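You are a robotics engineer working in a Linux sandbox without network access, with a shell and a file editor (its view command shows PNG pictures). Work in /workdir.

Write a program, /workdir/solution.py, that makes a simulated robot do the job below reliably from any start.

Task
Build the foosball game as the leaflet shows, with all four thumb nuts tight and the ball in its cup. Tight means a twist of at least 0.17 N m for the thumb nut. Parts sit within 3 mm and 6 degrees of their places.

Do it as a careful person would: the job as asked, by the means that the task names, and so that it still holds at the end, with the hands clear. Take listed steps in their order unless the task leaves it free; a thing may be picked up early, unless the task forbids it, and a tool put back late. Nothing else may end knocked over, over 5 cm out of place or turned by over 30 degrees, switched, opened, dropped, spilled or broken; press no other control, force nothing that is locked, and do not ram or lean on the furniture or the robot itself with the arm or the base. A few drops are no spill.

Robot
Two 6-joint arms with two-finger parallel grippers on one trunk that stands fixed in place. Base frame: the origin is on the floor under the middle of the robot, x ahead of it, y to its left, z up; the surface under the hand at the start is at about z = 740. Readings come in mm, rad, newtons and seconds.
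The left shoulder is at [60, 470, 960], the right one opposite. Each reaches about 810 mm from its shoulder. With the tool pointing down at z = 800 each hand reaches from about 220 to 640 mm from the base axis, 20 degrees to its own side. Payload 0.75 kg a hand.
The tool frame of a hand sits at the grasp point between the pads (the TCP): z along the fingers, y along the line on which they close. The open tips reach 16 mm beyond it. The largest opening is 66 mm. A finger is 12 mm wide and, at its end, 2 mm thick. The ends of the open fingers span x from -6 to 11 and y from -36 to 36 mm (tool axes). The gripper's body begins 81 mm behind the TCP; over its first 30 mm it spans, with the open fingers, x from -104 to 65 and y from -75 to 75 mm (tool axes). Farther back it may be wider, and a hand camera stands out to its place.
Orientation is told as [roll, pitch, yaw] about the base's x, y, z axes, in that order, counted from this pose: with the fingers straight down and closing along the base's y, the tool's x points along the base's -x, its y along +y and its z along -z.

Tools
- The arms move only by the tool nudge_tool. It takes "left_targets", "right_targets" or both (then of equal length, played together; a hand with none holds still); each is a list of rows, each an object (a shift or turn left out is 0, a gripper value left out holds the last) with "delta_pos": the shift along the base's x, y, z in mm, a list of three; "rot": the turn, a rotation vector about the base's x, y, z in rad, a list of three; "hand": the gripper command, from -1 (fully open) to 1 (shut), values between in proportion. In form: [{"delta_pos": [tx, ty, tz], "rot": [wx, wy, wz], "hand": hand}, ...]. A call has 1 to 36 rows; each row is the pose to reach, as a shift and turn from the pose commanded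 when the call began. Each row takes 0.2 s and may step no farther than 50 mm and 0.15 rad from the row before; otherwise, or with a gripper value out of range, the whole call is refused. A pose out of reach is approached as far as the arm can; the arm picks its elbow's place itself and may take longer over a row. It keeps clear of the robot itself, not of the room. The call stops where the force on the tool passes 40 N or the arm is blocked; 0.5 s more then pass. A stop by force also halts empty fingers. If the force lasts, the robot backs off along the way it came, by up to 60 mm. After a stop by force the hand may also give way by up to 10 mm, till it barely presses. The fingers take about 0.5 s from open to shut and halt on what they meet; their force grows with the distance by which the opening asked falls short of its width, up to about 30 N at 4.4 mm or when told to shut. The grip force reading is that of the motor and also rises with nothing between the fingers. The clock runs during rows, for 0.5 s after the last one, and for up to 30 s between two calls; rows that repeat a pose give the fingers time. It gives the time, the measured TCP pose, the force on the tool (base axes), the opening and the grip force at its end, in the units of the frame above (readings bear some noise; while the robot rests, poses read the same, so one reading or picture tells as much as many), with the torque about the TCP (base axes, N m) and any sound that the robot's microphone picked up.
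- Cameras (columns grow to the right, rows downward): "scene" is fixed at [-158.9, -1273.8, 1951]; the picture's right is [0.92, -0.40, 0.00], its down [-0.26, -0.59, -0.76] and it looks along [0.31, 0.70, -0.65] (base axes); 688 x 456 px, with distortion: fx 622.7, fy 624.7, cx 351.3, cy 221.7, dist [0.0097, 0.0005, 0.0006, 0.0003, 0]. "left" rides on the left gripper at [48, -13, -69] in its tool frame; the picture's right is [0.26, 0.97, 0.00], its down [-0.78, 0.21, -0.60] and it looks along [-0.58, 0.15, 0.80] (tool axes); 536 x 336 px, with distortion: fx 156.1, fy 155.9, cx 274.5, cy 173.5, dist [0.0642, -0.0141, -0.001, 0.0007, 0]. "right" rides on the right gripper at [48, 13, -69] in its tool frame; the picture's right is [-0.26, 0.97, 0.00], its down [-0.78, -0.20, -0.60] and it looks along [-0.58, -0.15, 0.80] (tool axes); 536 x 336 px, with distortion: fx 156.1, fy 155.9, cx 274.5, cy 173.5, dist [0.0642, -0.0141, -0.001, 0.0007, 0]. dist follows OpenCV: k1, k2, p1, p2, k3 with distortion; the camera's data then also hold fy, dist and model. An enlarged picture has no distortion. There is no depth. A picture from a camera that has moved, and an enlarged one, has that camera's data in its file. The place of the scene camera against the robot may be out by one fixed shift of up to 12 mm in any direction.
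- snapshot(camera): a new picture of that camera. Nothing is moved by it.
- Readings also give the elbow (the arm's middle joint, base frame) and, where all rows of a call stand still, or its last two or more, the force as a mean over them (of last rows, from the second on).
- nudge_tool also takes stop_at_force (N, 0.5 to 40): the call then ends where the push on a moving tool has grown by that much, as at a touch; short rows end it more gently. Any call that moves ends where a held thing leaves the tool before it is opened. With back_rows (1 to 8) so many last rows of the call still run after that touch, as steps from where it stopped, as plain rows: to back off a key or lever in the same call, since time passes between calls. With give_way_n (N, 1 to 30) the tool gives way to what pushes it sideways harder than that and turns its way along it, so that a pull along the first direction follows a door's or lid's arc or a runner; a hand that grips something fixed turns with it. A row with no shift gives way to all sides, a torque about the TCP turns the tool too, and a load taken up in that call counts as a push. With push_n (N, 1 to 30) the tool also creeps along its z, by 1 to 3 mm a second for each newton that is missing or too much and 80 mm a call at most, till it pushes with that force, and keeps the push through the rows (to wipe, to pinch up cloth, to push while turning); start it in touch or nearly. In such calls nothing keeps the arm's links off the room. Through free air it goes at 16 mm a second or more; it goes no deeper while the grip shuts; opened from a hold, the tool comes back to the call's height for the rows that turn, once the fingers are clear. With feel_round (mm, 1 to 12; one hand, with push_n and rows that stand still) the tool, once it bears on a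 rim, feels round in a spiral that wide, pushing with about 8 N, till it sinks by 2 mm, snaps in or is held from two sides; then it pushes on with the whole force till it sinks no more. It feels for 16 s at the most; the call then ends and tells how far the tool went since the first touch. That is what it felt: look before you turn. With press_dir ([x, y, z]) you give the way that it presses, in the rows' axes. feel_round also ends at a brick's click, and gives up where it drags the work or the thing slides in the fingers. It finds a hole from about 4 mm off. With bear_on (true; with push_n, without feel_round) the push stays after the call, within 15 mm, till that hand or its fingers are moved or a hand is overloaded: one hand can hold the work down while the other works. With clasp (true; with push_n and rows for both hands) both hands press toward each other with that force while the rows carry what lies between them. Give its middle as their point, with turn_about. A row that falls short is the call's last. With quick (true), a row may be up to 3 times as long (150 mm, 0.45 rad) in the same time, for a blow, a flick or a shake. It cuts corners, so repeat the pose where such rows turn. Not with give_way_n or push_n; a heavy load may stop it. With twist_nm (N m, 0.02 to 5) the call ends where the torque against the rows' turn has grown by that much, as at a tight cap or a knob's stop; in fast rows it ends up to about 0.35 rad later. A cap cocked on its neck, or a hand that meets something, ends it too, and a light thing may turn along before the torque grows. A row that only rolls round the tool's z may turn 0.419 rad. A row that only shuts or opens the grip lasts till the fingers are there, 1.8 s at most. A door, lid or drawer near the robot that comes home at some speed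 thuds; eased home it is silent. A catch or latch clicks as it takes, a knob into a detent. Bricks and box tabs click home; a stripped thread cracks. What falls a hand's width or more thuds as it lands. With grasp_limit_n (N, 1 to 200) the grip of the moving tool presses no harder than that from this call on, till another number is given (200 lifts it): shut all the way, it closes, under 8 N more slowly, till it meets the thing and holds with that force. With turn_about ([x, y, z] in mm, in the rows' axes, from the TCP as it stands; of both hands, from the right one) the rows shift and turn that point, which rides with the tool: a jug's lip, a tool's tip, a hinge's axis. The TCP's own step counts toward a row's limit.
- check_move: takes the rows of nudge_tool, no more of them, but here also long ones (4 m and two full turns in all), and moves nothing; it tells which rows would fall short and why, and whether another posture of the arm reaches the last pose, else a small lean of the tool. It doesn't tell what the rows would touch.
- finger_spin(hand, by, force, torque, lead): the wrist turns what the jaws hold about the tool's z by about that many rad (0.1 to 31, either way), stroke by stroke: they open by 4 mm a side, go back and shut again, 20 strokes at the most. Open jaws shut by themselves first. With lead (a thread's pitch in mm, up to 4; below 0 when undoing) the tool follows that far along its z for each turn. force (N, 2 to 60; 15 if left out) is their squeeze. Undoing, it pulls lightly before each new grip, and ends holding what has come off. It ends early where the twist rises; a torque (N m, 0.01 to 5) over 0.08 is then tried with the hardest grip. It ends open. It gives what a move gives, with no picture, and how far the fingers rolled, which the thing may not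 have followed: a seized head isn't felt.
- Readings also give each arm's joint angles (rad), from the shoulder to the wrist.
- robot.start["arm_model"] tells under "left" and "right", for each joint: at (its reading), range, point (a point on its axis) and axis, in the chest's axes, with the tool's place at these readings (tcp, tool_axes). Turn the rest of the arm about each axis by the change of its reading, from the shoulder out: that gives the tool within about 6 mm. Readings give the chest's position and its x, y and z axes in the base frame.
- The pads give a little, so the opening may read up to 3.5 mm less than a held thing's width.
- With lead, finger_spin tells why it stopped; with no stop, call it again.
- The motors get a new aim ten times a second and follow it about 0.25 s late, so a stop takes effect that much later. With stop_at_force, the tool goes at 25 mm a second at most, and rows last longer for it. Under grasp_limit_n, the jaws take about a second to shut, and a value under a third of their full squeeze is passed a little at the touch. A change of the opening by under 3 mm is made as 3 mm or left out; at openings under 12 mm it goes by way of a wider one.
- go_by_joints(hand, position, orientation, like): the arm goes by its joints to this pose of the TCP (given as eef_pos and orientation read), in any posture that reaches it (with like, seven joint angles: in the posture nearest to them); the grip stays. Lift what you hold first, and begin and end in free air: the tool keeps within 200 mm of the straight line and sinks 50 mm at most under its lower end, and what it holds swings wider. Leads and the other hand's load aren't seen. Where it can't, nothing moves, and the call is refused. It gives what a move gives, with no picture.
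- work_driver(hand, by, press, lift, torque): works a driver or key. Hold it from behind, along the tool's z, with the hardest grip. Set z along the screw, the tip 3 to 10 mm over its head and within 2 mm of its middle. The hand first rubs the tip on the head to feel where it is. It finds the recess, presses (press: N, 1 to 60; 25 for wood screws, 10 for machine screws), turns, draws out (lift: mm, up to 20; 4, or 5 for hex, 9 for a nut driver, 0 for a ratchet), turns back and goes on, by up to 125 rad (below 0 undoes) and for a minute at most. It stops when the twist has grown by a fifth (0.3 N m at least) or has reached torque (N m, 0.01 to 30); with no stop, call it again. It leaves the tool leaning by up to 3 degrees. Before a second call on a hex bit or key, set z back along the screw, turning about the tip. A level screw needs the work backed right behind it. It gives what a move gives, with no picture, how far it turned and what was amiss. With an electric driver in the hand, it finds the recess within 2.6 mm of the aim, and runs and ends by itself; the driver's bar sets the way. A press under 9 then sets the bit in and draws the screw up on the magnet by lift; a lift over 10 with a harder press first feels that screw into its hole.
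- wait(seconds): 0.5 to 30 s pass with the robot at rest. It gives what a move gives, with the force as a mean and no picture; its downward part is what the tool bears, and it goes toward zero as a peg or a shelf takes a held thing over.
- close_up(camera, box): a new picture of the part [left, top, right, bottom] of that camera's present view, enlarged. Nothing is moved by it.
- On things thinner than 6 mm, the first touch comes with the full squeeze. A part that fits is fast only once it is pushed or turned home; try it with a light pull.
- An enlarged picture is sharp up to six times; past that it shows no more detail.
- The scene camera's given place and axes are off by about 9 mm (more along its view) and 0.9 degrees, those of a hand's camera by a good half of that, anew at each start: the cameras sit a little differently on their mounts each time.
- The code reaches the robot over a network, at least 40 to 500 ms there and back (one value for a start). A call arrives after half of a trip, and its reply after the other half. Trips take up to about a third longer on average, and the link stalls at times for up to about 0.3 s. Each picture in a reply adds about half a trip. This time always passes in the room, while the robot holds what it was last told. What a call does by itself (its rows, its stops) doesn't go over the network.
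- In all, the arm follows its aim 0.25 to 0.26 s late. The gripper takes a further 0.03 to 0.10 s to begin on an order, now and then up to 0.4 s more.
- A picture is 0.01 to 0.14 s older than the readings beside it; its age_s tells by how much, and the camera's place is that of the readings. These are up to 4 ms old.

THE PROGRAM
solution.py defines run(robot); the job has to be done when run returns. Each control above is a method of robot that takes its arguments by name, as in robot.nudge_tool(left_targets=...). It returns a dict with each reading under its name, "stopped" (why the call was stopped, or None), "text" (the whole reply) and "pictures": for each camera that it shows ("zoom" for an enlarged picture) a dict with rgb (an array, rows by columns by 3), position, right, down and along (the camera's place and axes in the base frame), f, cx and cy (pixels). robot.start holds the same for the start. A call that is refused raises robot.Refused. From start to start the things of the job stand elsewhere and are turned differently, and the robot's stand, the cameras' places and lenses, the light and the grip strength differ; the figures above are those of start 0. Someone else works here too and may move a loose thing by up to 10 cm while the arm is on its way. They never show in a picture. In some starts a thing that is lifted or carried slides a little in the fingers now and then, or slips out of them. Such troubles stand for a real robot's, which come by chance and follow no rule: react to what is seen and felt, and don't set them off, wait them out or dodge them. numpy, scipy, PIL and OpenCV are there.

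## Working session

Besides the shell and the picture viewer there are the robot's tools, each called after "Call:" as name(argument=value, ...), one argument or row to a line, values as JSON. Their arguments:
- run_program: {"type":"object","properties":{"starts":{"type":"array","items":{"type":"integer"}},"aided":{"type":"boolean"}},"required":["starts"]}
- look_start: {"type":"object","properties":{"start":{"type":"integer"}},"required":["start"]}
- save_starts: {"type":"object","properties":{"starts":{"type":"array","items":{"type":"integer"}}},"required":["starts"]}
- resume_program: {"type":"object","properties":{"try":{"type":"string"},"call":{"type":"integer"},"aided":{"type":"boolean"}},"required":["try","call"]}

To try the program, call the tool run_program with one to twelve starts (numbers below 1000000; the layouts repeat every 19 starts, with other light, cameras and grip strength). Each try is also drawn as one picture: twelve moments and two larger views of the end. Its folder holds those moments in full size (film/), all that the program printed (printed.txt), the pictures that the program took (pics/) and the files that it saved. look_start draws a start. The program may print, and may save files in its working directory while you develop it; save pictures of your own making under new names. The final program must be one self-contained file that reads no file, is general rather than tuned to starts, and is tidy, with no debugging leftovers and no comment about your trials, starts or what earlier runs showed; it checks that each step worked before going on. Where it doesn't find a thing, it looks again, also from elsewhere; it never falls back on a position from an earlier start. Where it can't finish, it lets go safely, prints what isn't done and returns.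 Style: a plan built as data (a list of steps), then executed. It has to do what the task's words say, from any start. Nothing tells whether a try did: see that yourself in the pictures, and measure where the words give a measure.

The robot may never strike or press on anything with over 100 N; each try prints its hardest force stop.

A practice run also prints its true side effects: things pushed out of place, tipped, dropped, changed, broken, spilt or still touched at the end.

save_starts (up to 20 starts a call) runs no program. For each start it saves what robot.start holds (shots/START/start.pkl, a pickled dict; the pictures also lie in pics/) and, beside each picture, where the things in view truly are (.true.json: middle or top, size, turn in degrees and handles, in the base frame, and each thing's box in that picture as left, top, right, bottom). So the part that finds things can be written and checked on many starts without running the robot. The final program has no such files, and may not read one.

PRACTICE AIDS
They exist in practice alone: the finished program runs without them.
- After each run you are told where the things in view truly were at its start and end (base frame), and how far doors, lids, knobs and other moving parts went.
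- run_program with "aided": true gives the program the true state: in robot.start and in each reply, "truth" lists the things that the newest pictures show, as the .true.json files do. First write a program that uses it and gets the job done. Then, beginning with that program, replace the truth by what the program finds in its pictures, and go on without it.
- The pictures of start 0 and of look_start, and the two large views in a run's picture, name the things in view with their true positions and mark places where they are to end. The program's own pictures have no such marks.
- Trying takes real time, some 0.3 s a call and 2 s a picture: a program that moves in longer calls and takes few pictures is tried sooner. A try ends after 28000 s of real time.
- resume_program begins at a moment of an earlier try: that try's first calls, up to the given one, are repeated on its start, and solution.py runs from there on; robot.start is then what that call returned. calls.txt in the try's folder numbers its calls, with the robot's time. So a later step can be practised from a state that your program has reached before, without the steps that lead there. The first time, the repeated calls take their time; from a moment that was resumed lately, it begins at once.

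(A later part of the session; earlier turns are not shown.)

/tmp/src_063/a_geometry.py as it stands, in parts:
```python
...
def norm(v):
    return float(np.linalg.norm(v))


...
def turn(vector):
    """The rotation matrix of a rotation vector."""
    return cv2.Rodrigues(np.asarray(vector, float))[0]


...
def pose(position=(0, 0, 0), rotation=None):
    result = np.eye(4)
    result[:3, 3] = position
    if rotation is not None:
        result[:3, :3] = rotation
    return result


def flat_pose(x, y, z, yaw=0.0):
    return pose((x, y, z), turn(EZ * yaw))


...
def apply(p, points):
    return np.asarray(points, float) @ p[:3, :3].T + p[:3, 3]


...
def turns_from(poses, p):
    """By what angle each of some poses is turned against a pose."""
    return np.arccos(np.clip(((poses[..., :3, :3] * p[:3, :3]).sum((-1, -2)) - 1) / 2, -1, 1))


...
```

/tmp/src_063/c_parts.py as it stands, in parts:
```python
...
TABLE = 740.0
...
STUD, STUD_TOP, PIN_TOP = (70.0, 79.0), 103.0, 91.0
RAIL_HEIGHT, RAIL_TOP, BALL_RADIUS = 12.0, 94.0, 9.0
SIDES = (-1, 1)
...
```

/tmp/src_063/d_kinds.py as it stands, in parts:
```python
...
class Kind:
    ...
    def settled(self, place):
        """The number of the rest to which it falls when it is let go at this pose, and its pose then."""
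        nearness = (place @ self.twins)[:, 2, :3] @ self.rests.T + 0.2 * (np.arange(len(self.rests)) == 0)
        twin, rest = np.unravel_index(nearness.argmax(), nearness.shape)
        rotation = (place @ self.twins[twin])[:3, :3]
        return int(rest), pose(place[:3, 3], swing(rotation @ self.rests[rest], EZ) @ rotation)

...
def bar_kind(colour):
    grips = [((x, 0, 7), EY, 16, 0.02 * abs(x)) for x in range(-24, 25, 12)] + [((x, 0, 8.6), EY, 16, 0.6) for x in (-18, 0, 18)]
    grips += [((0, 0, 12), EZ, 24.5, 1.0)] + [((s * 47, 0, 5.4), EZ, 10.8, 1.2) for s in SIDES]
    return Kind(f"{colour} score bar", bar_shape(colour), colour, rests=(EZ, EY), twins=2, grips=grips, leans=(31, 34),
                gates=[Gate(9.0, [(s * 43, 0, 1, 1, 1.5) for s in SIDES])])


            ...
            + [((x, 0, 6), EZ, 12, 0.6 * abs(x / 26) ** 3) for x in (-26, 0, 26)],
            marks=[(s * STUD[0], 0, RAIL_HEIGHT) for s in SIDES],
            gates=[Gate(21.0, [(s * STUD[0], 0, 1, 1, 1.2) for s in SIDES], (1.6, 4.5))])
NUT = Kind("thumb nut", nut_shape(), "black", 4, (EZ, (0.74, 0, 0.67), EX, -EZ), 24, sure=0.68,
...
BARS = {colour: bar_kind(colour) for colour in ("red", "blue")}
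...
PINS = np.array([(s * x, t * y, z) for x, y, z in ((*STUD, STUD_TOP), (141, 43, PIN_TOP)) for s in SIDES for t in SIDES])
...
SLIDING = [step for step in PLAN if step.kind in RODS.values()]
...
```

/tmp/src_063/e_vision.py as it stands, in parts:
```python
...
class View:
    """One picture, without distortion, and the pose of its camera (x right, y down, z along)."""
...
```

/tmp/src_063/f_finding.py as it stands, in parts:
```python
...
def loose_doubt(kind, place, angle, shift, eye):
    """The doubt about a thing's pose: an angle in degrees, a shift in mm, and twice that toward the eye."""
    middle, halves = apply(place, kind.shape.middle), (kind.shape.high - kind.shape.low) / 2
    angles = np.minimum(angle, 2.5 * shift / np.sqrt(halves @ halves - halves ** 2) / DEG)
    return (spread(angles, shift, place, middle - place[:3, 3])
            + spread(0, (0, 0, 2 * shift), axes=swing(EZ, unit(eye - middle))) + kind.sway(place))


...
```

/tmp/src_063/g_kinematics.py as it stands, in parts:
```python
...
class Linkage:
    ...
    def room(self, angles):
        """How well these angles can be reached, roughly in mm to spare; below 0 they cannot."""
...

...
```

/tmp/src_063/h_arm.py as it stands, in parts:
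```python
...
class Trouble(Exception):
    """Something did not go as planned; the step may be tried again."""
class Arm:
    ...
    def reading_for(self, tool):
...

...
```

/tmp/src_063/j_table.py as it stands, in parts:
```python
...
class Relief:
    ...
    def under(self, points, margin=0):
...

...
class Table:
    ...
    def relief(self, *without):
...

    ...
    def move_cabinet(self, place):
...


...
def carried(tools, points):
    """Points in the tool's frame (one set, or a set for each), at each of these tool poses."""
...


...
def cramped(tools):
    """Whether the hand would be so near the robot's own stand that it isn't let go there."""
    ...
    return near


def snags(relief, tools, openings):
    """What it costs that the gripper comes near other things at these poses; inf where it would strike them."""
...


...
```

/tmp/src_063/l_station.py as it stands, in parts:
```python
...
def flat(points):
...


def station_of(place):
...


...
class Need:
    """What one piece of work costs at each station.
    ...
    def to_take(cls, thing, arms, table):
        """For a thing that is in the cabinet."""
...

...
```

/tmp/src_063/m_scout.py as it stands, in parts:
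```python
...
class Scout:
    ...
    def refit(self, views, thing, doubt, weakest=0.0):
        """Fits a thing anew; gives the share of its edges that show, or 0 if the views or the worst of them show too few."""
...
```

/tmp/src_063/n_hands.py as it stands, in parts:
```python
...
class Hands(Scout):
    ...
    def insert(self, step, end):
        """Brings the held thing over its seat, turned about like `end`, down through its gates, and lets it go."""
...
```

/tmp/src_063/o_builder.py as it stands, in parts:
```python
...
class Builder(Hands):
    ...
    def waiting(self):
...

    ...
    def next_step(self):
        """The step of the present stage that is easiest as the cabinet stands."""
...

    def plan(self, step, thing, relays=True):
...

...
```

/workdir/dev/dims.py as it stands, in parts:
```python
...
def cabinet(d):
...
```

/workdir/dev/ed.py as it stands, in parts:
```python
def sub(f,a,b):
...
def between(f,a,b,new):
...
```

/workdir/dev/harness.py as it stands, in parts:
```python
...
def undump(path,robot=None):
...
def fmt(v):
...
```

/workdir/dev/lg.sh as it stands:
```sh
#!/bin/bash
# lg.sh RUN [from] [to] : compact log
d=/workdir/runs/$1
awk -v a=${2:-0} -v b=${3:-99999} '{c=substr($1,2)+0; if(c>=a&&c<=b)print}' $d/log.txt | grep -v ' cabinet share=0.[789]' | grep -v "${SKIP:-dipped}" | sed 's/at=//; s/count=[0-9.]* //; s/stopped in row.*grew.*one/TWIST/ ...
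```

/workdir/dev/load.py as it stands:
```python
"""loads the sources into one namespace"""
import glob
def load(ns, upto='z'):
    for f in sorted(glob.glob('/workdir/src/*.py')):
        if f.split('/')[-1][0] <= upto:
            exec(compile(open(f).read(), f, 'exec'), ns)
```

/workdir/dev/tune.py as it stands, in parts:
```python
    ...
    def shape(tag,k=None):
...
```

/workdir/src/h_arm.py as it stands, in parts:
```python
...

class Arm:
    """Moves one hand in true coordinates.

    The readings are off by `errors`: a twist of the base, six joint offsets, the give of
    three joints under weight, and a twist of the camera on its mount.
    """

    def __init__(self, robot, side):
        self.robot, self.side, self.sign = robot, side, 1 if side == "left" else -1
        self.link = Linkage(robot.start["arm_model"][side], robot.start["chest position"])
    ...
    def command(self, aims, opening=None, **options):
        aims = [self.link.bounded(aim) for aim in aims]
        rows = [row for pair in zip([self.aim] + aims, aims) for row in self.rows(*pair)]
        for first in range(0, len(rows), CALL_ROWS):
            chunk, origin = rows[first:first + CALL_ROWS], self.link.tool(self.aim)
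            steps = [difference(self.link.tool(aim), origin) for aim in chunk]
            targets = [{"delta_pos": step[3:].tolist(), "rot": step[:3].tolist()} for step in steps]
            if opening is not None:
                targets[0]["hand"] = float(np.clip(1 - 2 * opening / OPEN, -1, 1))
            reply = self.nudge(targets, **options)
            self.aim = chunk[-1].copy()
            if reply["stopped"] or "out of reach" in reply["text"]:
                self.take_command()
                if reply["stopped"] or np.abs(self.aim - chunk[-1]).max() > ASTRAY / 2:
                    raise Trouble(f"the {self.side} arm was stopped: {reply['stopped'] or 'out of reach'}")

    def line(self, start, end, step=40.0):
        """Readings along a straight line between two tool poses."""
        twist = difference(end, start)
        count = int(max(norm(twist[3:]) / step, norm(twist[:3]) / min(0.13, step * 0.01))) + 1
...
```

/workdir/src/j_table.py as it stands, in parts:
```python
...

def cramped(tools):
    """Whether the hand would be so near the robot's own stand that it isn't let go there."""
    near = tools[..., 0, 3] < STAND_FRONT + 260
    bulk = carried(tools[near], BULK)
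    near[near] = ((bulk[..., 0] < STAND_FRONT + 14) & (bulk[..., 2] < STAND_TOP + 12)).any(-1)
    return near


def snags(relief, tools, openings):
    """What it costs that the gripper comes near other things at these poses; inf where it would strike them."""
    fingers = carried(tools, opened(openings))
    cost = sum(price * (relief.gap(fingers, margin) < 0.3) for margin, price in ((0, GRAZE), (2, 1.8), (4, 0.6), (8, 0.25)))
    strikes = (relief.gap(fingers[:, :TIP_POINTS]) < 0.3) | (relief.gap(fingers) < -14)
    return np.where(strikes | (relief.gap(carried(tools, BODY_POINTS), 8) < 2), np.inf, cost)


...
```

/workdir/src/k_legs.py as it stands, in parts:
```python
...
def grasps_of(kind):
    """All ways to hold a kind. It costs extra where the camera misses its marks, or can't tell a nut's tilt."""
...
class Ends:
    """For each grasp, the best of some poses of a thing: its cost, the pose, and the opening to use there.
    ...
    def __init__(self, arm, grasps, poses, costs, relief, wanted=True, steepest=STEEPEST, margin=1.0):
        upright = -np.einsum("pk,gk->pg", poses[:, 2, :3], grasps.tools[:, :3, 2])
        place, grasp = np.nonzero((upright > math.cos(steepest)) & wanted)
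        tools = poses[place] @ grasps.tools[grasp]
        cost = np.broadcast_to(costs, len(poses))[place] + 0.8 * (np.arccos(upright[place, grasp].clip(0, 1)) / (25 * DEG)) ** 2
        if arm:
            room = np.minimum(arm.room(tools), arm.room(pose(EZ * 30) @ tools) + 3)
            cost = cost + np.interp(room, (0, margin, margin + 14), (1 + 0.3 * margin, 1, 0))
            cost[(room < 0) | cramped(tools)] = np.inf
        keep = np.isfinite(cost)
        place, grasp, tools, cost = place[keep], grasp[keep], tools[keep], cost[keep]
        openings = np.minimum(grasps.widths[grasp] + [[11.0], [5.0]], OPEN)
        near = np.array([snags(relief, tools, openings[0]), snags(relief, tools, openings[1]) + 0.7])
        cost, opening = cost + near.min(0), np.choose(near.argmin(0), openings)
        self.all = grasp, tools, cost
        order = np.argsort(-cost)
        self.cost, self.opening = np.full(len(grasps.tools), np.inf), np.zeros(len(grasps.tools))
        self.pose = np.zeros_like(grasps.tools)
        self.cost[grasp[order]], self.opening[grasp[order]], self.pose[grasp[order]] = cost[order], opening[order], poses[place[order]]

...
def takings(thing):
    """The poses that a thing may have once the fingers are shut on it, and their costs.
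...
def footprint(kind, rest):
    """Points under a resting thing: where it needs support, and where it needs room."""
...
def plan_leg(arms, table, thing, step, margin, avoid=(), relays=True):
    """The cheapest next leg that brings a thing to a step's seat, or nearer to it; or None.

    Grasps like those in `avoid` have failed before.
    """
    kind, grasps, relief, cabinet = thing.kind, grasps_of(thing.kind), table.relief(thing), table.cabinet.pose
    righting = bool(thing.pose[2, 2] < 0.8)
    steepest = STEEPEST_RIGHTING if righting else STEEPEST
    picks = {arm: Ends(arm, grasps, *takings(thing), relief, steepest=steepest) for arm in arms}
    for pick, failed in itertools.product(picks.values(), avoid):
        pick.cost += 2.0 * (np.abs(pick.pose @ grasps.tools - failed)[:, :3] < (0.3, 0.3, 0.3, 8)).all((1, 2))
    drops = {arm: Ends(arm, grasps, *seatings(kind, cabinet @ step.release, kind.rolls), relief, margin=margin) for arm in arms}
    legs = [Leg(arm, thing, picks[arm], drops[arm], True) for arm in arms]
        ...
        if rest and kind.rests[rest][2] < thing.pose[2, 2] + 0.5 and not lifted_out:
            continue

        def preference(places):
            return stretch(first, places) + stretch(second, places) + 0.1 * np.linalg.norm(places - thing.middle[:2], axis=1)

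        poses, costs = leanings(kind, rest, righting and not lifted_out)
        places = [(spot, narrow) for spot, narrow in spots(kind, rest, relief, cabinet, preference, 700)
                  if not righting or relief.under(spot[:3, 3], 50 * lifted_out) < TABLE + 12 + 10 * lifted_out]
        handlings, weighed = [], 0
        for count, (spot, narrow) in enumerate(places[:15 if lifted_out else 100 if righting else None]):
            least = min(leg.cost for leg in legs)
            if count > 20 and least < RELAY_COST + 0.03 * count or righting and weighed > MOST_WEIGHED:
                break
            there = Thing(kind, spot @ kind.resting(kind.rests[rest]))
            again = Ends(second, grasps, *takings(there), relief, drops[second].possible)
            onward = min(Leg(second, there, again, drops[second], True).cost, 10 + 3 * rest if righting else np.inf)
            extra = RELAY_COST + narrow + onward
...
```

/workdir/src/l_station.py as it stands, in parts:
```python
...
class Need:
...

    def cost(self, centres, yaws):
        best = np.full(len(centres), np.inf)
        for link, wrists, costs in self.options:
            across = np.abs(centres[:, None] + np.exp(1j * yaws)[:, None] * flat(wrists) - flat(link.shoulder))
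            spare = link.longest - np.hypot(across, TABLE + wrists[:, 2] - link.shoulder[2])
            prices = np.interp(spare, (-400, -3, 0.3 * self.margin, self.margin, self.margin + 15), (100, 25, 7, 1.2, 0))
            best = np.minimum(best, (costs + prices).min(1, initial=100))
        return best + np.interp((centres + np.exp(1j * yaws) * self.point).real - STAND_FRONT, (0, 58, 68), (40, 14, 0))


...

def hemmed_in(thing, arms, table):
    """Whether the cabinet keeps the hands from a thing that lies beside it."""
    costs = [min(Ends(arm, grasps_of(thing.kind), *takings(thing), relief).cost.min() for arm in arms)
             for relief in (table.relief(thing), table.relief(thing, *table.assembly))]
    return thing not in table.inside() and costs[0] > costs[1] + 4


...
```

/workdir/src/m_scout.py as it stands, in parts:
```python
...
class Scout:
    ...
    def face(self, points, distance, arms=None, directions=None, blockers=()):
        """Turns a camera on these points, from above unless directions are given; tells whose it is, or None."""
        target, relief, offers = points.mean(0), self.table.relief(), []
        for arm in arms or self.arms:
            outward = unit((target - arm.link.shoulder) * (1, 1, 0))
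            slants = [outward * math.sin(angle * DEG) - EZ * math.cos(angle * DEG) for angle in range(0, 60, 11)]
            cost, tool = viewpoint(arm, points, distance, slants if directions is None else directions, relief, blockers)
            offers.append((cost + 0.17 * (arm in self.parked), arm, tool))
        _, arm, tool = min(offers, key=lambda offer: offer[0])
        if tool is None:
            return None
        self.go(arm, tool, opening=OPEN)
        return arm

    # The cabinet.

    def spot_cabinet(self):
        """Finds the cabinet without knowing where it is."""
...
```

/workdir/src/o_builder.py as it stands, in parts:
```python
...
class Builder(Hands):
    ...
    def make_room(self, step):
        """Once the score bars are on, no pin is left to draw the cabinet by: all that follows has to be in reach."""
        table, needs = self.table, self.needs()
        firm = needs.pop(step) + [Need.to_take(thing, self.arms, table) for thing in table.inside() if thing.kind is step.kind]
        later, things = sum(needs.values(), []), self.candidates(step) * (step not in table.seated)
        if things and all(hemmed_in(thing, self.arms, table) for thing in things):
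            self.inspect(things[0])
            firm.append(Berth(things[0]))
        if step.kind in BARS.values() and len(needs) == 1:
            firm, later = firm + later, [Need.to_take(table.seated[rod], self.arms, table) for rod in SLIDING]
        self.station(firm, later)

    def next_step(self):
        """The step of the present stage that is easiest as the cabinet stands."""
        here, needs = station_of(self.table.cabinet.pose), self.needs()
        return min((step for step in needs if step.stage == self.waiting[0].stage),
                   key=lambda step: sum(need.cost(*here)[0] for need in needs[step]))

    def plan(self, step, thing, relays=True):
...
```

```bash
cd /workdir; awk '{c=substr($1,2)+0; if(c>=1491&&c<=1512)print}' runs/063_start88/log.txt | sed 's/  */ /g' | cut -c1-215; sed -n '1495,1511p' runs/063_start88/calls.txt | tr '\n' ';'; sed -n 1,80p src/g_kinematics.py
```

```text
c1496 t2587 #389 blue score bar share=0.68 count=532.44 weakest=0.66 at=(647.7,-216.6,746.7|-89 t4)
c1499 t2592 dipped miss=[ 0.68 -1.9 -0.09 5.69 0.15 13.1 ] joints=[-0.17 -2.09 1.89 0.08 -1.8 -0.29] side=[1, 1, -1, 1, -1, 1] bias=[-0.1 0.31 -1.1 -0.03 0.95 -0.07]
c1499 t2592 close in miss=[ 1.98 7.31 -12.48]
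c1500 t2594 dipped miss=[ 0.25 -0.85 -0.09 1.1 0.07 4.97] joints=[-0.01 -1.97 3.09 -0. -2. -0.14] side=[1, 1, -1, 1, -1, 1] bias=[-0.02 1.29 -1.99 -0.07 1.8 0.06]
c1500 t2594 close in miss=[ 0.79 1.76 -4.81]
c1501 t2595 text said=right hand out of reach, approached as far as the arm can: row 2 (row 2: joint 2 at its end (1 is at the shoulder); short by 4.0 mm and 0.0 rad)
c1502 t2596 trouble text=the right arm was stopped: out of reach
c1503 t2598 reply stopped=stopped in row 1 (right hand): the force on the tool passed its limit at 40 N (the readings are from after the stop); the commanded pose is now the measured one sound=None
c1504 t2599 trouble text=the right arm was stopped: stopped in row 1 (right hand): the force on the tool passed its limit at 40 N (the readings are from after the stop); the commanded pose is now the measured one
c1505 t2600 reply stopped=stopped in row 1 (right hand): the force on the tool passed its limit at 40 N (the readings are from after the stop); the commanded pose is now the measured one sound=None
c1506 t2601 trouble text=the right arm was stopped: stopped in row 1 (right hand): the force on the tool passed its limit at 40 N (the readings are from after the stop); the commanded pose is now the measured one
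c1508 t2603 reply stopped=stopped in row 1 (right hand): the force on the tool passed its limit at 40 N (the readings are from after the stop); the commanded pose is now the measured one sound=None
c1509 t2604 trouble text=the right arm was stopped: stopped in row 1 (right hand): the force on the tool passed its limit at 40 N (the readings are from after the stop); the commanded pose is now the measured one
1495 2586.9 s close_up;1496 2587.3 s close_up;1497 2588.8 s nudge_tool;1498 2590.1 s nudge_tool;1499 2592.3 s nudge_tool;1500 2594.2 s nudge_tool;1501 2595.4 s nudge_tool;1502 2596.5 s go_by_joints;1503 2598.0 s nudge_tool;1504 2599.1 s go_by_joints;1505 2600.4 s nudge_tool;1506 2601.4 s go_by_joints;1507 2602.4 s nudge_tool;1508 2603.4 s nudge_tool;1509 2604.4 s go_by_joints;1510 2605.4 s nudge_tool;1511 2606.8 s nudge_tool;
# ---------------------------------------------------------------- arm geometry

class Linkage:
    """The six joints of an arm: base, shoulder, elbow, forearm roll, wrist pitch, wrist roll."""

    def __init__(self, model, chest):
        points = np.array(model["point"], float)
        self.shoulder = points[1] + np.round(chest)
        self.upper, self.fore = norm(points[3] - points[1]), norm(points[5] - points[3])
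        self.hand = norm(model["tcp"] - points[5])
        self.roll_limit, self.longest = model["range"][6][1] - 0.08, self.upper + self.fore - 9

    def wrist(self, tool):
        return tool[..., :3, 3] - self.hand * tool[..., :3, 2]

    def angles(self, tool):
        """Joint angles for one tool pose or an array of them, elbow up."""
        x, y, z = np.moveaxis(self.wrist(tool) - self.shoulder, -1, 0)
        base, rise = np.arctan2(y, x), np.arctan2(z, np.hypot(x, y))
        span = np.minimum(np.sqrt(x * x + y * y + z * z), self.upper + self.fore - 1e-3)
        excess = self.upper ** 2 - self.fore ** 2
        upper = rise + np.arccos(np.clip((span ** 2 + excess) / (2 * self.upper * span), -1, 1))
        fore = rise - np.arccos(np.clip((span ** 2 - excess) / (2 * self.fore * span), -1, 1))
        side = np.stack([-np.sin(base), np.cos(base), 0 * base], -1)
        ahead = np.stack([np.cos(fore) * np.cos(base), np.cos(fore) * np.sin(base), np.sin(fore)], -1)
        fingers = tool[..., :3, 2]
        hinge = unit(np.cross(ahead, fingers))
        twist = np.arctan2((np.cross(side, hinge) * ahead).sum(-1), (side * hinge).sum(-1))
        pitch = np.arccos(np.clip((ahead * fingers).sum(-1), -1, 1))
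        roll = np.arctan2((hinge * tool[..., :3, 0]).sum(-1), (hinge * tool[..., :3, 1]).sum(-1))
        return np.stack([base, -upper, upper - fore, twist, pitch, roll], -1)

    def room(self, angles):
        """How well these angles can be reached, roughly in mm to spare; below 0 they cannot."""
        span = np.sqrt(self.upper ** 2 + self.fore ** 2 + 2 * self.upper * self.fore * np.cos(angles[..., 2]))
        return np.minimum.reduce([self.longest - span, span - 170, (-0.19 - angles[..., 1]) * 150,
                                  (angles[..., 4] - 0.3) * 150, (2.1 - angles[..., 4]) * 150,
                                  (self.roll_limit - np.abs(angles[..., 5])) * 150,
                                  (1.7 - np.abs(angles[..., 3])) * 150, (1.8 - np.abs(angles[..., 0])) * 150])

    def bounded(self, angles):
        """The nearest angles that keep the elbow bent and the wrist off its stops."""
        roll = self.roll_limit + 0.05
        return np.clip(angles, (-np.inf, -np.inf, 0.1, -np.inf, -np.inf, -roll), (np.inf, np.inf, np.inf, np.inf, 2.18, roll))

    def chain(self, angles):
        """The tool pose, and each joint's axis and a point on it."""
        rotation, point, axes, points = np.eye(3), self.shoulder.copy(), [], []
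        for angle, axis, length in zip(angles, (EZ, EY, EY, EX, EY, EX), (0, self.upper, self.fore, 0, self.hand, 0)):
            axes.append(rotation @ axis)
            points.append(point)
            rotation = rotation @ turn(axis * angle)
            point = point + length * rotation[:, 0]
        return pose(point, rotation @ turn(EY * math.pi / 2)), np.array(axes), np.array(points)

    def tool(self, angles):
        return self.chain(angles)[0]

    def sag(self, angles):
        """Gravity's torque on each joint, in kg m."""
        tool, axes, points = self.chain(angles)
        masses = ((0.8, 1, (points[1] + points[2]) / 2), (0.7, 2, (points[2] + points[4]) / 2),
                  (0.8, 5, tool[:3, 3] - 110 * tool[:3, 2] - 10 * tool[:3, 0]))
        torque = np.zeros(6)
        for mass, last, centre in masses:
            torque[:last + 1] += mass * np.cross(centre - points, axes)[:last + 1, 2]
        return torque / 1000
```

```bash
cd /workdir; cat > /tmp/t88.py <<'E'
import sys,pickle,glob; sys.path.insert(0,'/workdir/dev')
import harness as H, numpy as np
F=H.F; F.record=lambda *a,**k:None
s=pickle.load(open(sorted(glob.glob('shots/*/start.pkl'))[0],'rb')); print(np.round(s['arm_model']['right']['range'],3).tolist())
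b=H.undump('runs/063_start88/ck1466.pkl'); a=b.arms[1]
print(a.link.upper,a.link.fore,a.link.hand,a.errors[6:15]/F.DEG)
th=[t for t in b.table.loose if 'bar' in t.kind.name][0]; th.pose=H.undump('runs/063_start88/rec/i/388.pkl')['bodies'][0][1]
e=F.Ends(a,F.grasps_of(th.kind),*F.takings(th),b.table.relief(th)); g,tools,c=e.all
for k in np.argsort(c)[:400]:
    t=tools[k]
    if np.linalg.norm(t[:3,3]-(647.1,-243.6,767.2))<1: print(H.fmt(t),c[k],a.room(t),a.reading_for(t)/F.DEG,a.link.sag(a.reading_for(t)))
E
python3 /tmp/t88.py; grep -h "joint 2 at its end" runs/0[56]*/log.txt | wc -l; grep -h "would meet the robot" runs/0[56]*/log.txt | wc -l;  grep -c "would meet the robot" runs/0[56]*/log.txt | grep -v ':0' | tr '\n' ' '; grep -h "out of reach" runs/05[4-9]*/log.txt runs/063*/log.txt | grep -o "row [0-9]*: [a-z 0-9']*" | sed 's/row [0-9]*: //' | sort | uniq -c
```

```text
[[-3.054, 3.054], [-1.815, 1.222], [0.0, 0.0], [0.035, 3.107], [-3.054, 3.054], [-1.833, 2.199], [-3.054, 3.054]]
305.840399555062 299.9106033470641 199.77634995163967 [-1.17  0.97 -0.42  2.16  1.73  2.25 -0.31  0.04  0.11]
(647.1,-243.6,767.2|92 t12) 3.5075231494705306 0.7182219730551067 [ 20.33 -11.13  22.14   4.83  67.84 103.6 ] [0.   0.92 0.35 0.   0.01 0.  ]
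(647.1,-243.6,767.2|92 t12) 3.5075231494705315 0.7182219730551067 [ 20.33 -11.13  22.14   4.83  67.84 103.6 ] [0.   0.92 0.35 0.   0.01 0.  ]
(647.1,-243.7,767.2|-84 t37) 4.507072289011676 7.46371146746775 [  12.05  -13.71   34.51   37.6    60.12 -101.58] [ 0.    0.9   0.34 -0.04  0.   -0.  ]
(647.1,-243.7,767.2|-84 t37) 4.507072289011677 7.463711467467745 [  12.05  -13.71   34.51   37.6    60.12 -101.58] [ 0.    0.9   0.34 -0.04  0.   -0.  ]
1
14
runs/056_start55/log.txt:5 runs/057_start72/log.txt:1 runs/063_start91/log.txt:8       1 joint 2 at its end 
      1 the arm can't take that pose from this posture
     14 the arm would meet the robot's body
```

```bash
cd /workdir; SKIP='aim\|dipped\|reviewed\| cabinet \|sweep\|tile\|nook\|reply\|hauled\|pull\|series\| pin \|close in\|kept\| found \|lifted\|shut\|edge' W=125 dev/lg.sh 063_start123 | awk '/CHECKPOINT done=6/{f=1} /CHECKPOINT done=8/{f=0} f' | cut -d' ' -f1,3- | grep -v "peck\|seen" | awk '/trouble/{for(i=n-3;i<=n;i++)if(i>last)print b[i]; print; last=n; next} {b[++n]=$0} /leg /{print}' | head -60
```

```text
c573 leg arm=right cost=0.87 last=True start=(524.4,-289.7,768.1|179 t15) end=(355.0,-29.0,837.0|-96 t0)
c598 #187 rail s=0.66 weakest=0.65 (356.0,-4.3,837.1|84 t1)
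c601 #189 rail s=0.65 weakest=0.63 (355.9,-4.1,835.3|84 t1)
c612 #193 rail s=0.78 weakest=0.77 (356.0,-5.1,824.5|84 t0)
c612 seated miss=[[0.1, -0.4, 2.7], [0.1, -0.8, 2.3]]
c612 trouble text=the rail is not in its seat
c629 leg arm=right cost=2.04 last=True start=(516.8,-243.2,769.5|-4 t19) end=(509.8,-49.7,840.8|-96 t18)
c629 #200 refound rail q=0.89 (489.0,-240.9,746.0|-4 t1)
c629 #201 rail s=0.87 weakest=0.86 (489.6,-241.0,745.7|-4 t2)
c629 leg arm=right cost=2.04 last=True start=(516.8,-243.2,769.5|-4 t19) end=(509.8,-49.7,840.8|-96 t18)
c634 #202 rail s=0.43 weakest=0.43 (486.6,-240.8,753.2|-4 t5)
c634 trouble text=the rail is not as it was
c645 leg arm=right cost=2.00 last=True start=(475.4,-240.5,771.7|176 t24) end=(511.3,-36.8,837.4|-96 t27)
c650 leg arm=right cost=2.57 last=True start=(503.8,-244.9,770.7|1 t31) end=(511.1,-38.3,840.5|-96 t27)
c645 leg arm=right cost=2.00 last=True start=(475.4,-240.5,771.7|176 t24) end=(511.3,-36.8,837.4|-96 t27)
c650 #207 rail s=0.87 weakest=0.86 (487.3,-240.9,753.3|-4 t10)
c650 leg arm=right cost=2.57 last=True start=(503.8,-244.9,770.7|1 t31) end=(511.1,-38.3,840.5|-96 t27)
c655 #208 rail s=0.39 weakest=0.30 (485.6,-240.6,752.7|-4 t5)
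c655 trouble text=the rail is not as it was
c666 leg arm=right cost=2.04 last=True start=(474.2,-240.2,770.1|176 t25) end=(511.2,-36.9,837.4|-96 t27)
c671 leg arm=right cost=2.55 last=True start=(503.6,-245.0,771.3|1 t31) end=(511.0,-38.4,840.5|-96 t27)
c696 #221 rail s=0.66 weakest=0.65 (513.4,-23.7,839.8|-96 t1)
c699 #223 rail s=0.69 weakest=0.67 (513.5,-23.2,836.8|-96 t0)
c710 #227 rail s=0.69 weakest=0.65 (512.2,-23.2,824.6|-96 t2)
c710 seated miss=[[-0.2, -0.4, 3.5], [-0.2, -0.5, 1.7]]
c710 trouble text=the rail is not in its seat
c772 leg arm=right cost=2.40 last=True start=(510.5,-34.6,844.2|-94 t25) end=(511.0,-38.4,840.5|-96 t27)
c796 #260 rail s=0.76 weakest=0.75 (513.0,-22.4,839.2|84 t0)
c799 #262 rail s=0.76 weakest=0.76 (513.3,-22.1,836.3|84 t0)
c810 #266 rail s=0.75 weakest=0.71 (512.5,-22.2,823.7|84 t1)
c810 seated miss=[[0.5, 0.1, 0.5], [0.4, 1.0, 3.0]]
c810 trouble text=the rail is not in its seat
```

```bash
cd /workdir; SKIP='dipped\|reviewed\|sweep\|tile\|nook\|reply' W=125 dev/lg.sh 063_start123 590 625 | cut -d' ' -f1,3- | head -30; grep -h " seated " runs/063_start123/log.txt | cut -d' ' -f1,4-; python3 dev/show.py 063_start123 193,266,202,208
```

```text
c592 #185 rail s=0.72 weakest=0.71 (357.4,-5.5,853.3|84 t1)
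c594 dip aim=[0. 0. 0.] tried=[ 0.66 -1.71 0 ] height=2.52
c595 dip aim=[0. 0. 0.] tried=[ 0.26 0.26 0 ] height=2.31
c596 peck height=-5.01 offset=[ 0.72 1.09 0 ]
c598 #187 rail s=0.66 weakest=0.65 (356.0,-4.3,837.1|84 t1)
c598 seen height=-5.35 offset=[1.07 1.52 0. ]
c599 peck height=-7.43 offset=[ 1.23 1.81 0 ]
c601 #189 rail s=0.65 weakest=0.63 (355.9,-4.1,835.3|84 t1)
c601 seen height=-7.42 offset=[ 1.08 1.57 0 ]
c612 #193 rail s=0.78 weakest=0.77 (356.0,-5.1,824.5|84 t0)
c612 seated miss=[[0.1, -0.4, 2.7], [0.1, -0.8, 2.3]]
c612 trouble text=the rail is not in its seat
c623 #197 rail s=0.77 weakest=0.73 (356.5,-4.7,822.8|84 t1)
c623 seated miss=[[1.4, -0.5, 0.8], [1.4, -1.0, 0.7]]
c623 CHECKPOINT done=7 cpu=180
c623 series total=46.96 series=[]
c299 miss=[[-0.8, -0.2, 0.9], [-0.8, -0.4, 0.5]]
c395 miss=[[-0.6, -0.7, 0.2], [-0.6, -0.6, 0.1]]
c439 miss=[[-0.2, 0.9, 0.2], [-0.2, -0.2, 1.7]]
c481 miss=[[2.0, -0.5, 0.3], [2.0, -0.3, 0.9]]
c525 miss=[[-0.7, 0.7, 1.4], [-0.7, 0.6, 1.4]]
c567 miss=[[-2.9, 0.1, 0.5], [-2.9, -0.6, 1.4]]
c612 miss=[[0.1, -0.4, 2.7], [0.1, -0.8, 2.3]]
c623 miss=[[1.4, -0.5, 0.8], [1.4, -1.0, 0.7]]
c710 miss=[[-0.2, -0.4, 3.5], [-0.2, -0.5, 1.7]]
c810 miss=[[0.5, 0.1, 0.5], [0.4, 1.0, 3.0]]
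c821 miss=[[1.0, -1.1, -1.5], [1.0, -1.3, -0.5]]
c908 miss=[[0.1, 0.1, 0.0], [0.1, 0.2, 0.0]]
c1078 miss=[[0.8, 0.8, 0.5], [0.8, 0.8, 0.6]]
c1277 miss=[[0.1, -0.1, 0.0], [0.1, -0.1, 0.0]]
c1412 text=the thumb nut can't be seated as it is held
c1510 miss=[[0.7, -0.3, 0.0], [0.7, -0.3, 0.3]]
c1657 miss=[[-0.0, 0.8, 1.2], [-0.0, 0.2, -1.2]]
c1727 miss=[[0.0, 0.5, 0.1], [0.0, 0.2, -0.2]]
c1767 miss=[[0.2, 0.3, 0.6], [0.2, 0.3, 0.6]]
```

View /tmp/m.png

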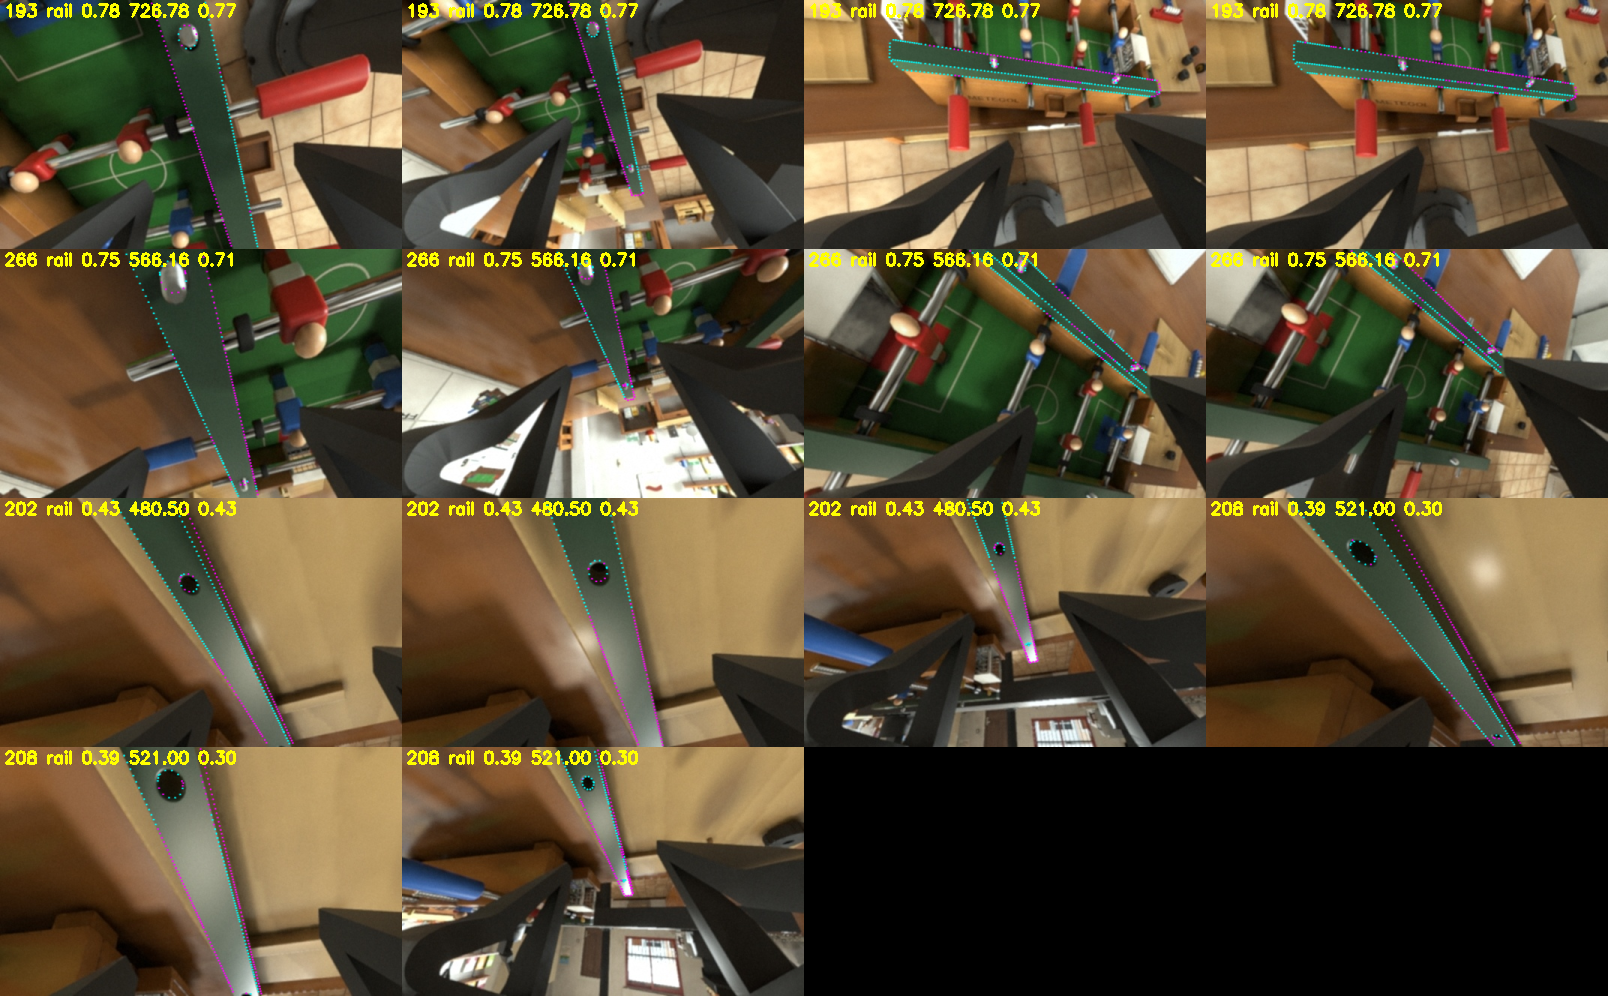

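```bash
cd /workdir; grep -n "def bar_shape" -A10 src/c_parts.py; grep -n "tips\|\.rests" src/f_finding.py | cut -c1-200; python3 - <<'E'
exec(open('dev/ed.py').read())
sub('d_','''rests=(EZ, EY), twins=2, grips=grips, leans=(31, 34),
''','''rests=(EZ, EY, -EZ), twins=2, grips=grips, leans=(31, 34),
                tips=[(0, 0.85, -0.53)], guises=[turn(EX * angle * DEG) for angle in range(45, 360, 45)],
''')
sub('d_','''marks=[(s * STUD[0], 0, RAIL_HEIGHT) for s in SIDES],
''','''marks=[(s * STUD[0], 0, RAIL_HEIGHT) for s in SIDES], play=(2.3, 2.3, 4),
''')
# ledges
sub('k_','''                  if not righting or relief.under(spot[:3, 3], 50 * lifted_out) < TABLE + 12 + 10 * lifted_out]''',
'''                  if not righting or relief.under(spot[:3, 3], 50 * lifted_out) < TABLE + 12 + 10 * lifted_out
                  and relief.under(apply(spot, footprint(kind, rest)[0]), -20).min() > spot[2, 3] - 1.5]''')
sub('k_','''    Grasps like those in `avoid` have failed before.
''','''    Grasps like those in `avoid` have failed before. A thing is righted well away from ledges, in case it rolls back.
''')
sub('k_','''            cost[(room < 0) | cramped(tools)] = np.inf
''','''            tight = cramped(tools, 16)
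            cost[tight] += np.where(cramped(tools[tight]), np.inf, 1.5)
            cost[room < 0] = np.inf
''')
between('j_','def cramped(','def snags(','''def cramped(tools, margin=0):
    """Whether the hand would be so near the robot's own stand that it isn't let go there."""
    near = tools[..., 0, 3] < STAND_FRONT + 260
    bulk = carried(tools[near], BULK) - margin
    near[near] = ((bulk[..., 0] < STAND_FRONT + 14) & (bulk[..., 2] < STAND_TOP + 12)).any(-1)
    return near


''')
# out of reach
sub('h_','''class Arm:
''','''class OutOfReach(Trouble):
    """The robot has brought a hand only as near to its aim as it can."""


class Arm:
''')
sub('h_','''                if reply["stopped"] or np.abs(self.aim - chunk[-1]).max() > ASTRAY / 2:
                    raise Trouble(f"the {self.side} arm was stopped: {reply['stopped'] or 'out of reach'}")
''','''                if reply["stopped"] or np.abs(self.aim - chunk[-1]).max() > ASTRAY / 2:
                    self.bias = np.zeros(6)
                    if reply["stopped"]:
                        raise Trouble(f"the {self.side} arm was stopped: {reply['stopped']}")
                    raise OutOfReach(f"the {self.side} arm does not reach its aim")
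''')
sub('m_','''        self.go(arm, tool, opening=OPEN)
        return arm
''','''        try:
            self.go(arm, tool, opening=OPEN)
        except OutOfReach:
            return arm if norm((arm.tool - tool)[:3, 3]) < 40 and turns_from(arm.tool, tool) < 12 * DEG else None
        return arm
''')
# bars
sub('l_','''    def cost(self, centres, yaws):
        best = np.full(len(centres), np.inf)
''','''    def cost(self, centres, yaws):
        best = np.full(len(centres), np.inf)
''')
sub('l_','''def hemmed_in(''','''class Handhold:
    """What it costs that no hand could draw the cabinet by the pins under a seat."""

    def __init__(self, step, arms):
        self.pins = flat(PINS[np.abs(PINS[:, 0] - step.seat[0, 3]) < 10])
        self.shoulders = flat(np.array([arm.link.shoulder for arm in arms]))

    def cost(self, centres, yaws):
        pins = centres[:, None] + np.exp(1j * yaws)[:, None] * self.pins
        return np.interp(np.abs(pins[..., None] - self.shoulders).min((1, 2)) - TOW_REACH, (-30, -10, 200), (0, 8, 20))


def hemmed_in(''')
sub('o_','''        """Once the score bars are on, no pin is left to draw the cabinet by: all that follows has to be in reach."""
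''','''        """The score bars cover the last pins to draw the cabinet by.

        So the first bar has to leave a pin in reach, and the second one all the work that follows.
        """
''')
sub('o_','''        if step.kind in BARS.values() and len(needs) == 1:
            firm, later = firm + later, [Need.to_take(table.seated[rod], self.arms, table) for rod in SLIDING]
''','''        if step.kind in BARS.values():
            firm += [Handhold(other, self.arms) for other in needs if other.stage == step.stage]
            if len(needs) == 1:
                firm, later = firm + later, [Need.to_take(table.seated[rod], self.arms, table) for rod in SLIDING]
''')
sub('o_','''        """The step of the present stage that is easiest as the cabinet stands."""
        here, needs = station_of(self.table.cabinet.pose), self.needs()
        return min((step for step in needs if step.stage == self.waiting[0].stage),
                   key=lambda step: sum(need.cost(*here)[0] for need in needs[step]))
''','''        """The step of the present stage that is easiest as the cabinet stands; of the score bars, the harder one."""
        here, needs, first = station_of(self.table.cabinet.pose), self.needs(), self.waiting[0]
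        steps = sorted((step for step in needs if step.stage == first.stage),
                       key=lambda step: sum(need.cost(*here)[0] for need in needs[step]))
        return steps[-1 if first.kind in BARS.values() else 0]
''')
E
sed -n '/^PLAN/,$p' src/d_kinds.py | cut -c1-200
cat > /tmp/t91.py <<'E'
import sys; sys.path.insert(0,'/workdir/dev')
import harness as H, numpy as np, cv2
F=H.F; F.record=lambda *a,**k:None
run='runs/063_start91'
def views_of(r):
    out=[]
    for d in r['views']:
        rgb=cv2.imread(run+'/rec/'+d['file'])[...,::-1]
        v=F.View(dict(rgb=rgb,f=d['f'],cx=d['centre'][0],cy=d['centre'][1],right=d['pose'][:3,0],down=d['pose'][:3,1],along=d['pose'][:3,2],position=d['pose'][:3,3])); v.fingers=d['fingers']; v.tint=d['tint']; out.append(v)
    return out
b=H.undump(run+'/ck1951.pkl'); th=[t for t in b.table.loose if 'bar' in t.kind.name][0]
b.table.move_cabinet(F.flat_pose(359.2,109,740,91*F.DEG))
for i in (578,579,580,583,584,589,594,635,636,638,642,643,644):
    r=H.undump(run+'/rec/i/%d.pkl'%i); th.pose=r['bodies'][0][1]; vs=views_of(r)
    s=b.refit(vs,th,F.loose_doubt(th.kind,th.pose,5,2.5,vs[0].eye))
    print(i,'%.2f'%r['info']['share'],'-> %.2f'%s,H.fmt(th.pose),'zz %.2f'%th.pose[2,2])
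E
python3 /tmp/t91.py
```

```text
59:def bar_shape(colour):
60-    """Along x."""
61-    solids = [box(colour, (-54, 54), (-8, 8), (0, 10.8), 0.8), cylinder("steel", (-33, 0, 19.5), (33, 0, 19.5), 1.2)]
62-    for s in SIDES:
63-        solids += [box(colour, (s * 30.8, s * 34.8), (-2.6, 2.6), (10, 25), 0.6),
64-                   cylinder("bore", (s * 43, 0, -0.05), (s * 43, 0, 10.85), 3.0)]
65-    solids += [cylinder("white", (x - 3.9, 0, 19.5), (x + 3.9, 0, 19.5), 5, 3.8) for x in range(-18, 19, 9)]
66-    return Shape(solids)
67-
68-
69-def rail_shape():
147:    return [Pattern(kind, up) for up in [*kind.rests, *kind.tips]]
226:    rests = patterns(kind)[:len(kind.rests) if levels is LOW_LEVELS else None]
PLAN = [
    Step(1, "goal at the red end", GOAL, (-151.8, 0, POCKET_FLOOR, 180)),
    Step(1, "goal at the blue end", GOAL, (151.8, 0, POCKET_FLOOR, 0)),
    Step(2, "red keeper rod", RODS["red", "keeper"], (-105, 0, ROD_LEVEL, 90)),
    Step(2, "red forward rod", RODS["red", "forward"], (35, 0, ROD_LEVEL, 90)),
    Step(3, "blue keeper rod", RODS["blue", "keeper"], (105, 0, ROD_LEVEL, -90)),
    Step(3, "blue forward rod", RODS["blue", "forward"], (-35, 0, ROD_LEVEL, -90)),
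    Step(4, "rail on the cup's side", RAIL, (0, -STUD[1], WALL_TOP, 0)),
    Step(4, "rail on the plain side", RAIL, (0, STUD[1], WALL_TOP, 0)),
    Step(5, "nut at the red end, cup's side", NUT, (-STUD[0], -STUD[1], RAIL_TOP, 0), above=6.0, screwed=True),
    Step(5, "nut at the blue end, cup's side", NUT, (STUD[0], -STUD[1], RAIL_TOP, 0), above=6.0, screwed=True),
    Step(5, "nut at the red end, plain side", NUT, (-STUD[0], STUD[1], RAIL_TOP, 0), above=6.0, screwed=True),
    Step(5, "nut at the blue end, plain side", NUT, (STUD[0], STUD[1], RAIL_TOP, 0), above=6.0, screwed=True),
    Step(6, "red score bar", BARS["red"], (-141, 0, WALL_TOP, 90)),
    Step(6, "blue score bar", BARS["blue"], (141, 0, WALL_TOP, 90)),
    Step(7, "ball in its cup", BALL, (0, -98.3, 67.0, 0), above=7.0),
]
SLIDING = [step for step in PLAN if step.kind in RODS.values()]


@functools.lru_cache(maxsize=None)
def built(steps):
    """The cabinet with the things of these steps in their seats, as one kind of thing."""
    solids = [solid.placed(step.seat) for step in steps for solid in step.kind.shape.solids]
    return Kind("cabinet", Shape(CABINET.solids + solids, CABINET.lines), "pitch")
578 0.62 -> 0.58 (578.5,-355.5,747.8|-1 t85) zz 0.08
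579 0.83 -> 0.80 (580.8,-352.6,781.3|-1 t89) zz -0.02
580 0.73 -> 0.67 (311.1,-170.1,777.9|-89 t37) zz 0.80
583 0.48 -> 0.74 (294.6,-165.8,762.0|89 t37) zz -0.80
584 0.52 -> 0.69 (295.0,-165.9,761.6|90 t39) zz -0.77
589 0.35 -> 0.66 (296.4,-166.4,762.4|-91 t49) zz -0.65
594 0.35 -> 0.75 (296.8,-165.0,763.1|90 t45) zz -0.71
635 0.49 -> 0.66 (296.0,-165.3,763.1|89 t41) zz -0.75
636 0.56 -> 0.85 (293.4,-167.5,788.1|89 t40) zz -0.76
638 0.58 -> 0.92 (263.1,-131.6,780.0|-104 t10) zz -0.99
642 0.60 -> 0.83 (270.8,-131.6,765.6|-104 t1) zz -1.00
643 0.64 -> 0.91 (269.3,-126.5,789.7|76 t2) zz -1.00
644 0.62 -> 0.79 (359.9,251.9,861.4|-178 t4) zz -1.00
```

```bash
cd /workdir; cat >> /tmp/t91.py <<'E'
import time
step=b.next_step(); b.tries[step]=1; print(len(F.grasps_of(th.kind).tools))
def show(name,place):
    th.pose=place; t=time.time(); leg=b.plan(step,th)
    print(name,'%.0fs'%(time.time()-t), leg and ('%.2f'%leg.cost,leg.last,leg.arm.side,H.fmt(leg.tool),H.fmt(leg.end@leg.grasp),H.fmt(leg.end),'zz %.2f'%leg.end[2,2]))
    return leg
for i in (578,583,642):
    r=H.undump(run+'/rec/i/%d.pkl'%i); th.pose=r['bodies'][0][1]; vs=views_of(r)
    b.refit(vs,th,F.loose_doubt(th.kind,th.pose,5,2.5,vs[0].eye))
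    for _ in range(4):
        leg=show(i,th.pose)
        if not leg or leg.last: break
        rest,p=th.kind.settled(leg.end); p[2,3]=0; p[2,3]=b.table.relief(th).under(p[:3,3])-F.apply(p,th.kind.shape.corners)[:,2].min(); th.pose=p
E
sed -i 's/^for i in (578,579,580.*/for i in ():/' /tmp/t91.py; timeout 550 python3 -u /tmp/t91.py
```

```text
966
578 2s ('22.05', False, 'right', '(580.7,-366.6,760.2|179 t5)', '(335.9,-219.7,774.0|91 t56)', '(333.0,-217.0,757.6|-89 t34)', 'zz 0.83')
578 3s ('7.83', False, 'right', '(333.0,-214.3,767.0|-89 t0)', '(305.0,-179.3,767.4|-89 t0)', '(305.0,-182.0,748.9|-89 t0)', 'zz 1.00')
578 14s ('5.10', True, 'left', '(304.9,-177.4,768.2|91 t36)', '(352.2,249.9,841.5|-179 t36)', '(356.7,250.0,822.0|-179 t0)', 'zz 1.00')
583 0s None
642 18s ('22.27', False, 'left', '(271.2,-130.7,770.4|76 t18)', '(472.8,386.0,777.2|104 t18)', '(473.0,385.0,772.4|104 t0)', 'zz -1.00')
642 18s ('23.79', False, 'left', '(469.4,399.3,776.4|-76 t0)', '(521.2,563.5,763.2|1 t56)', '(536.0,560.0,760.6|1 t56)', 'zz -0.56')
642 14s ('12.77', False, 'left', '(538.9,548.0,759.5|-179 t0)', '(517.7,548.9,765.4|-179 t56)', '(515.0,546.0,749.0|1 t34)', 'zz 0.83')
642 0s ('0.30', True, 'left', '(517.7,546.0,758.5|-179 t0)', '(359.4,250.0,840.5|-179 t0)', '(356.7,250.0,822.0|-179 t0)', 'zz 1.00')
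```

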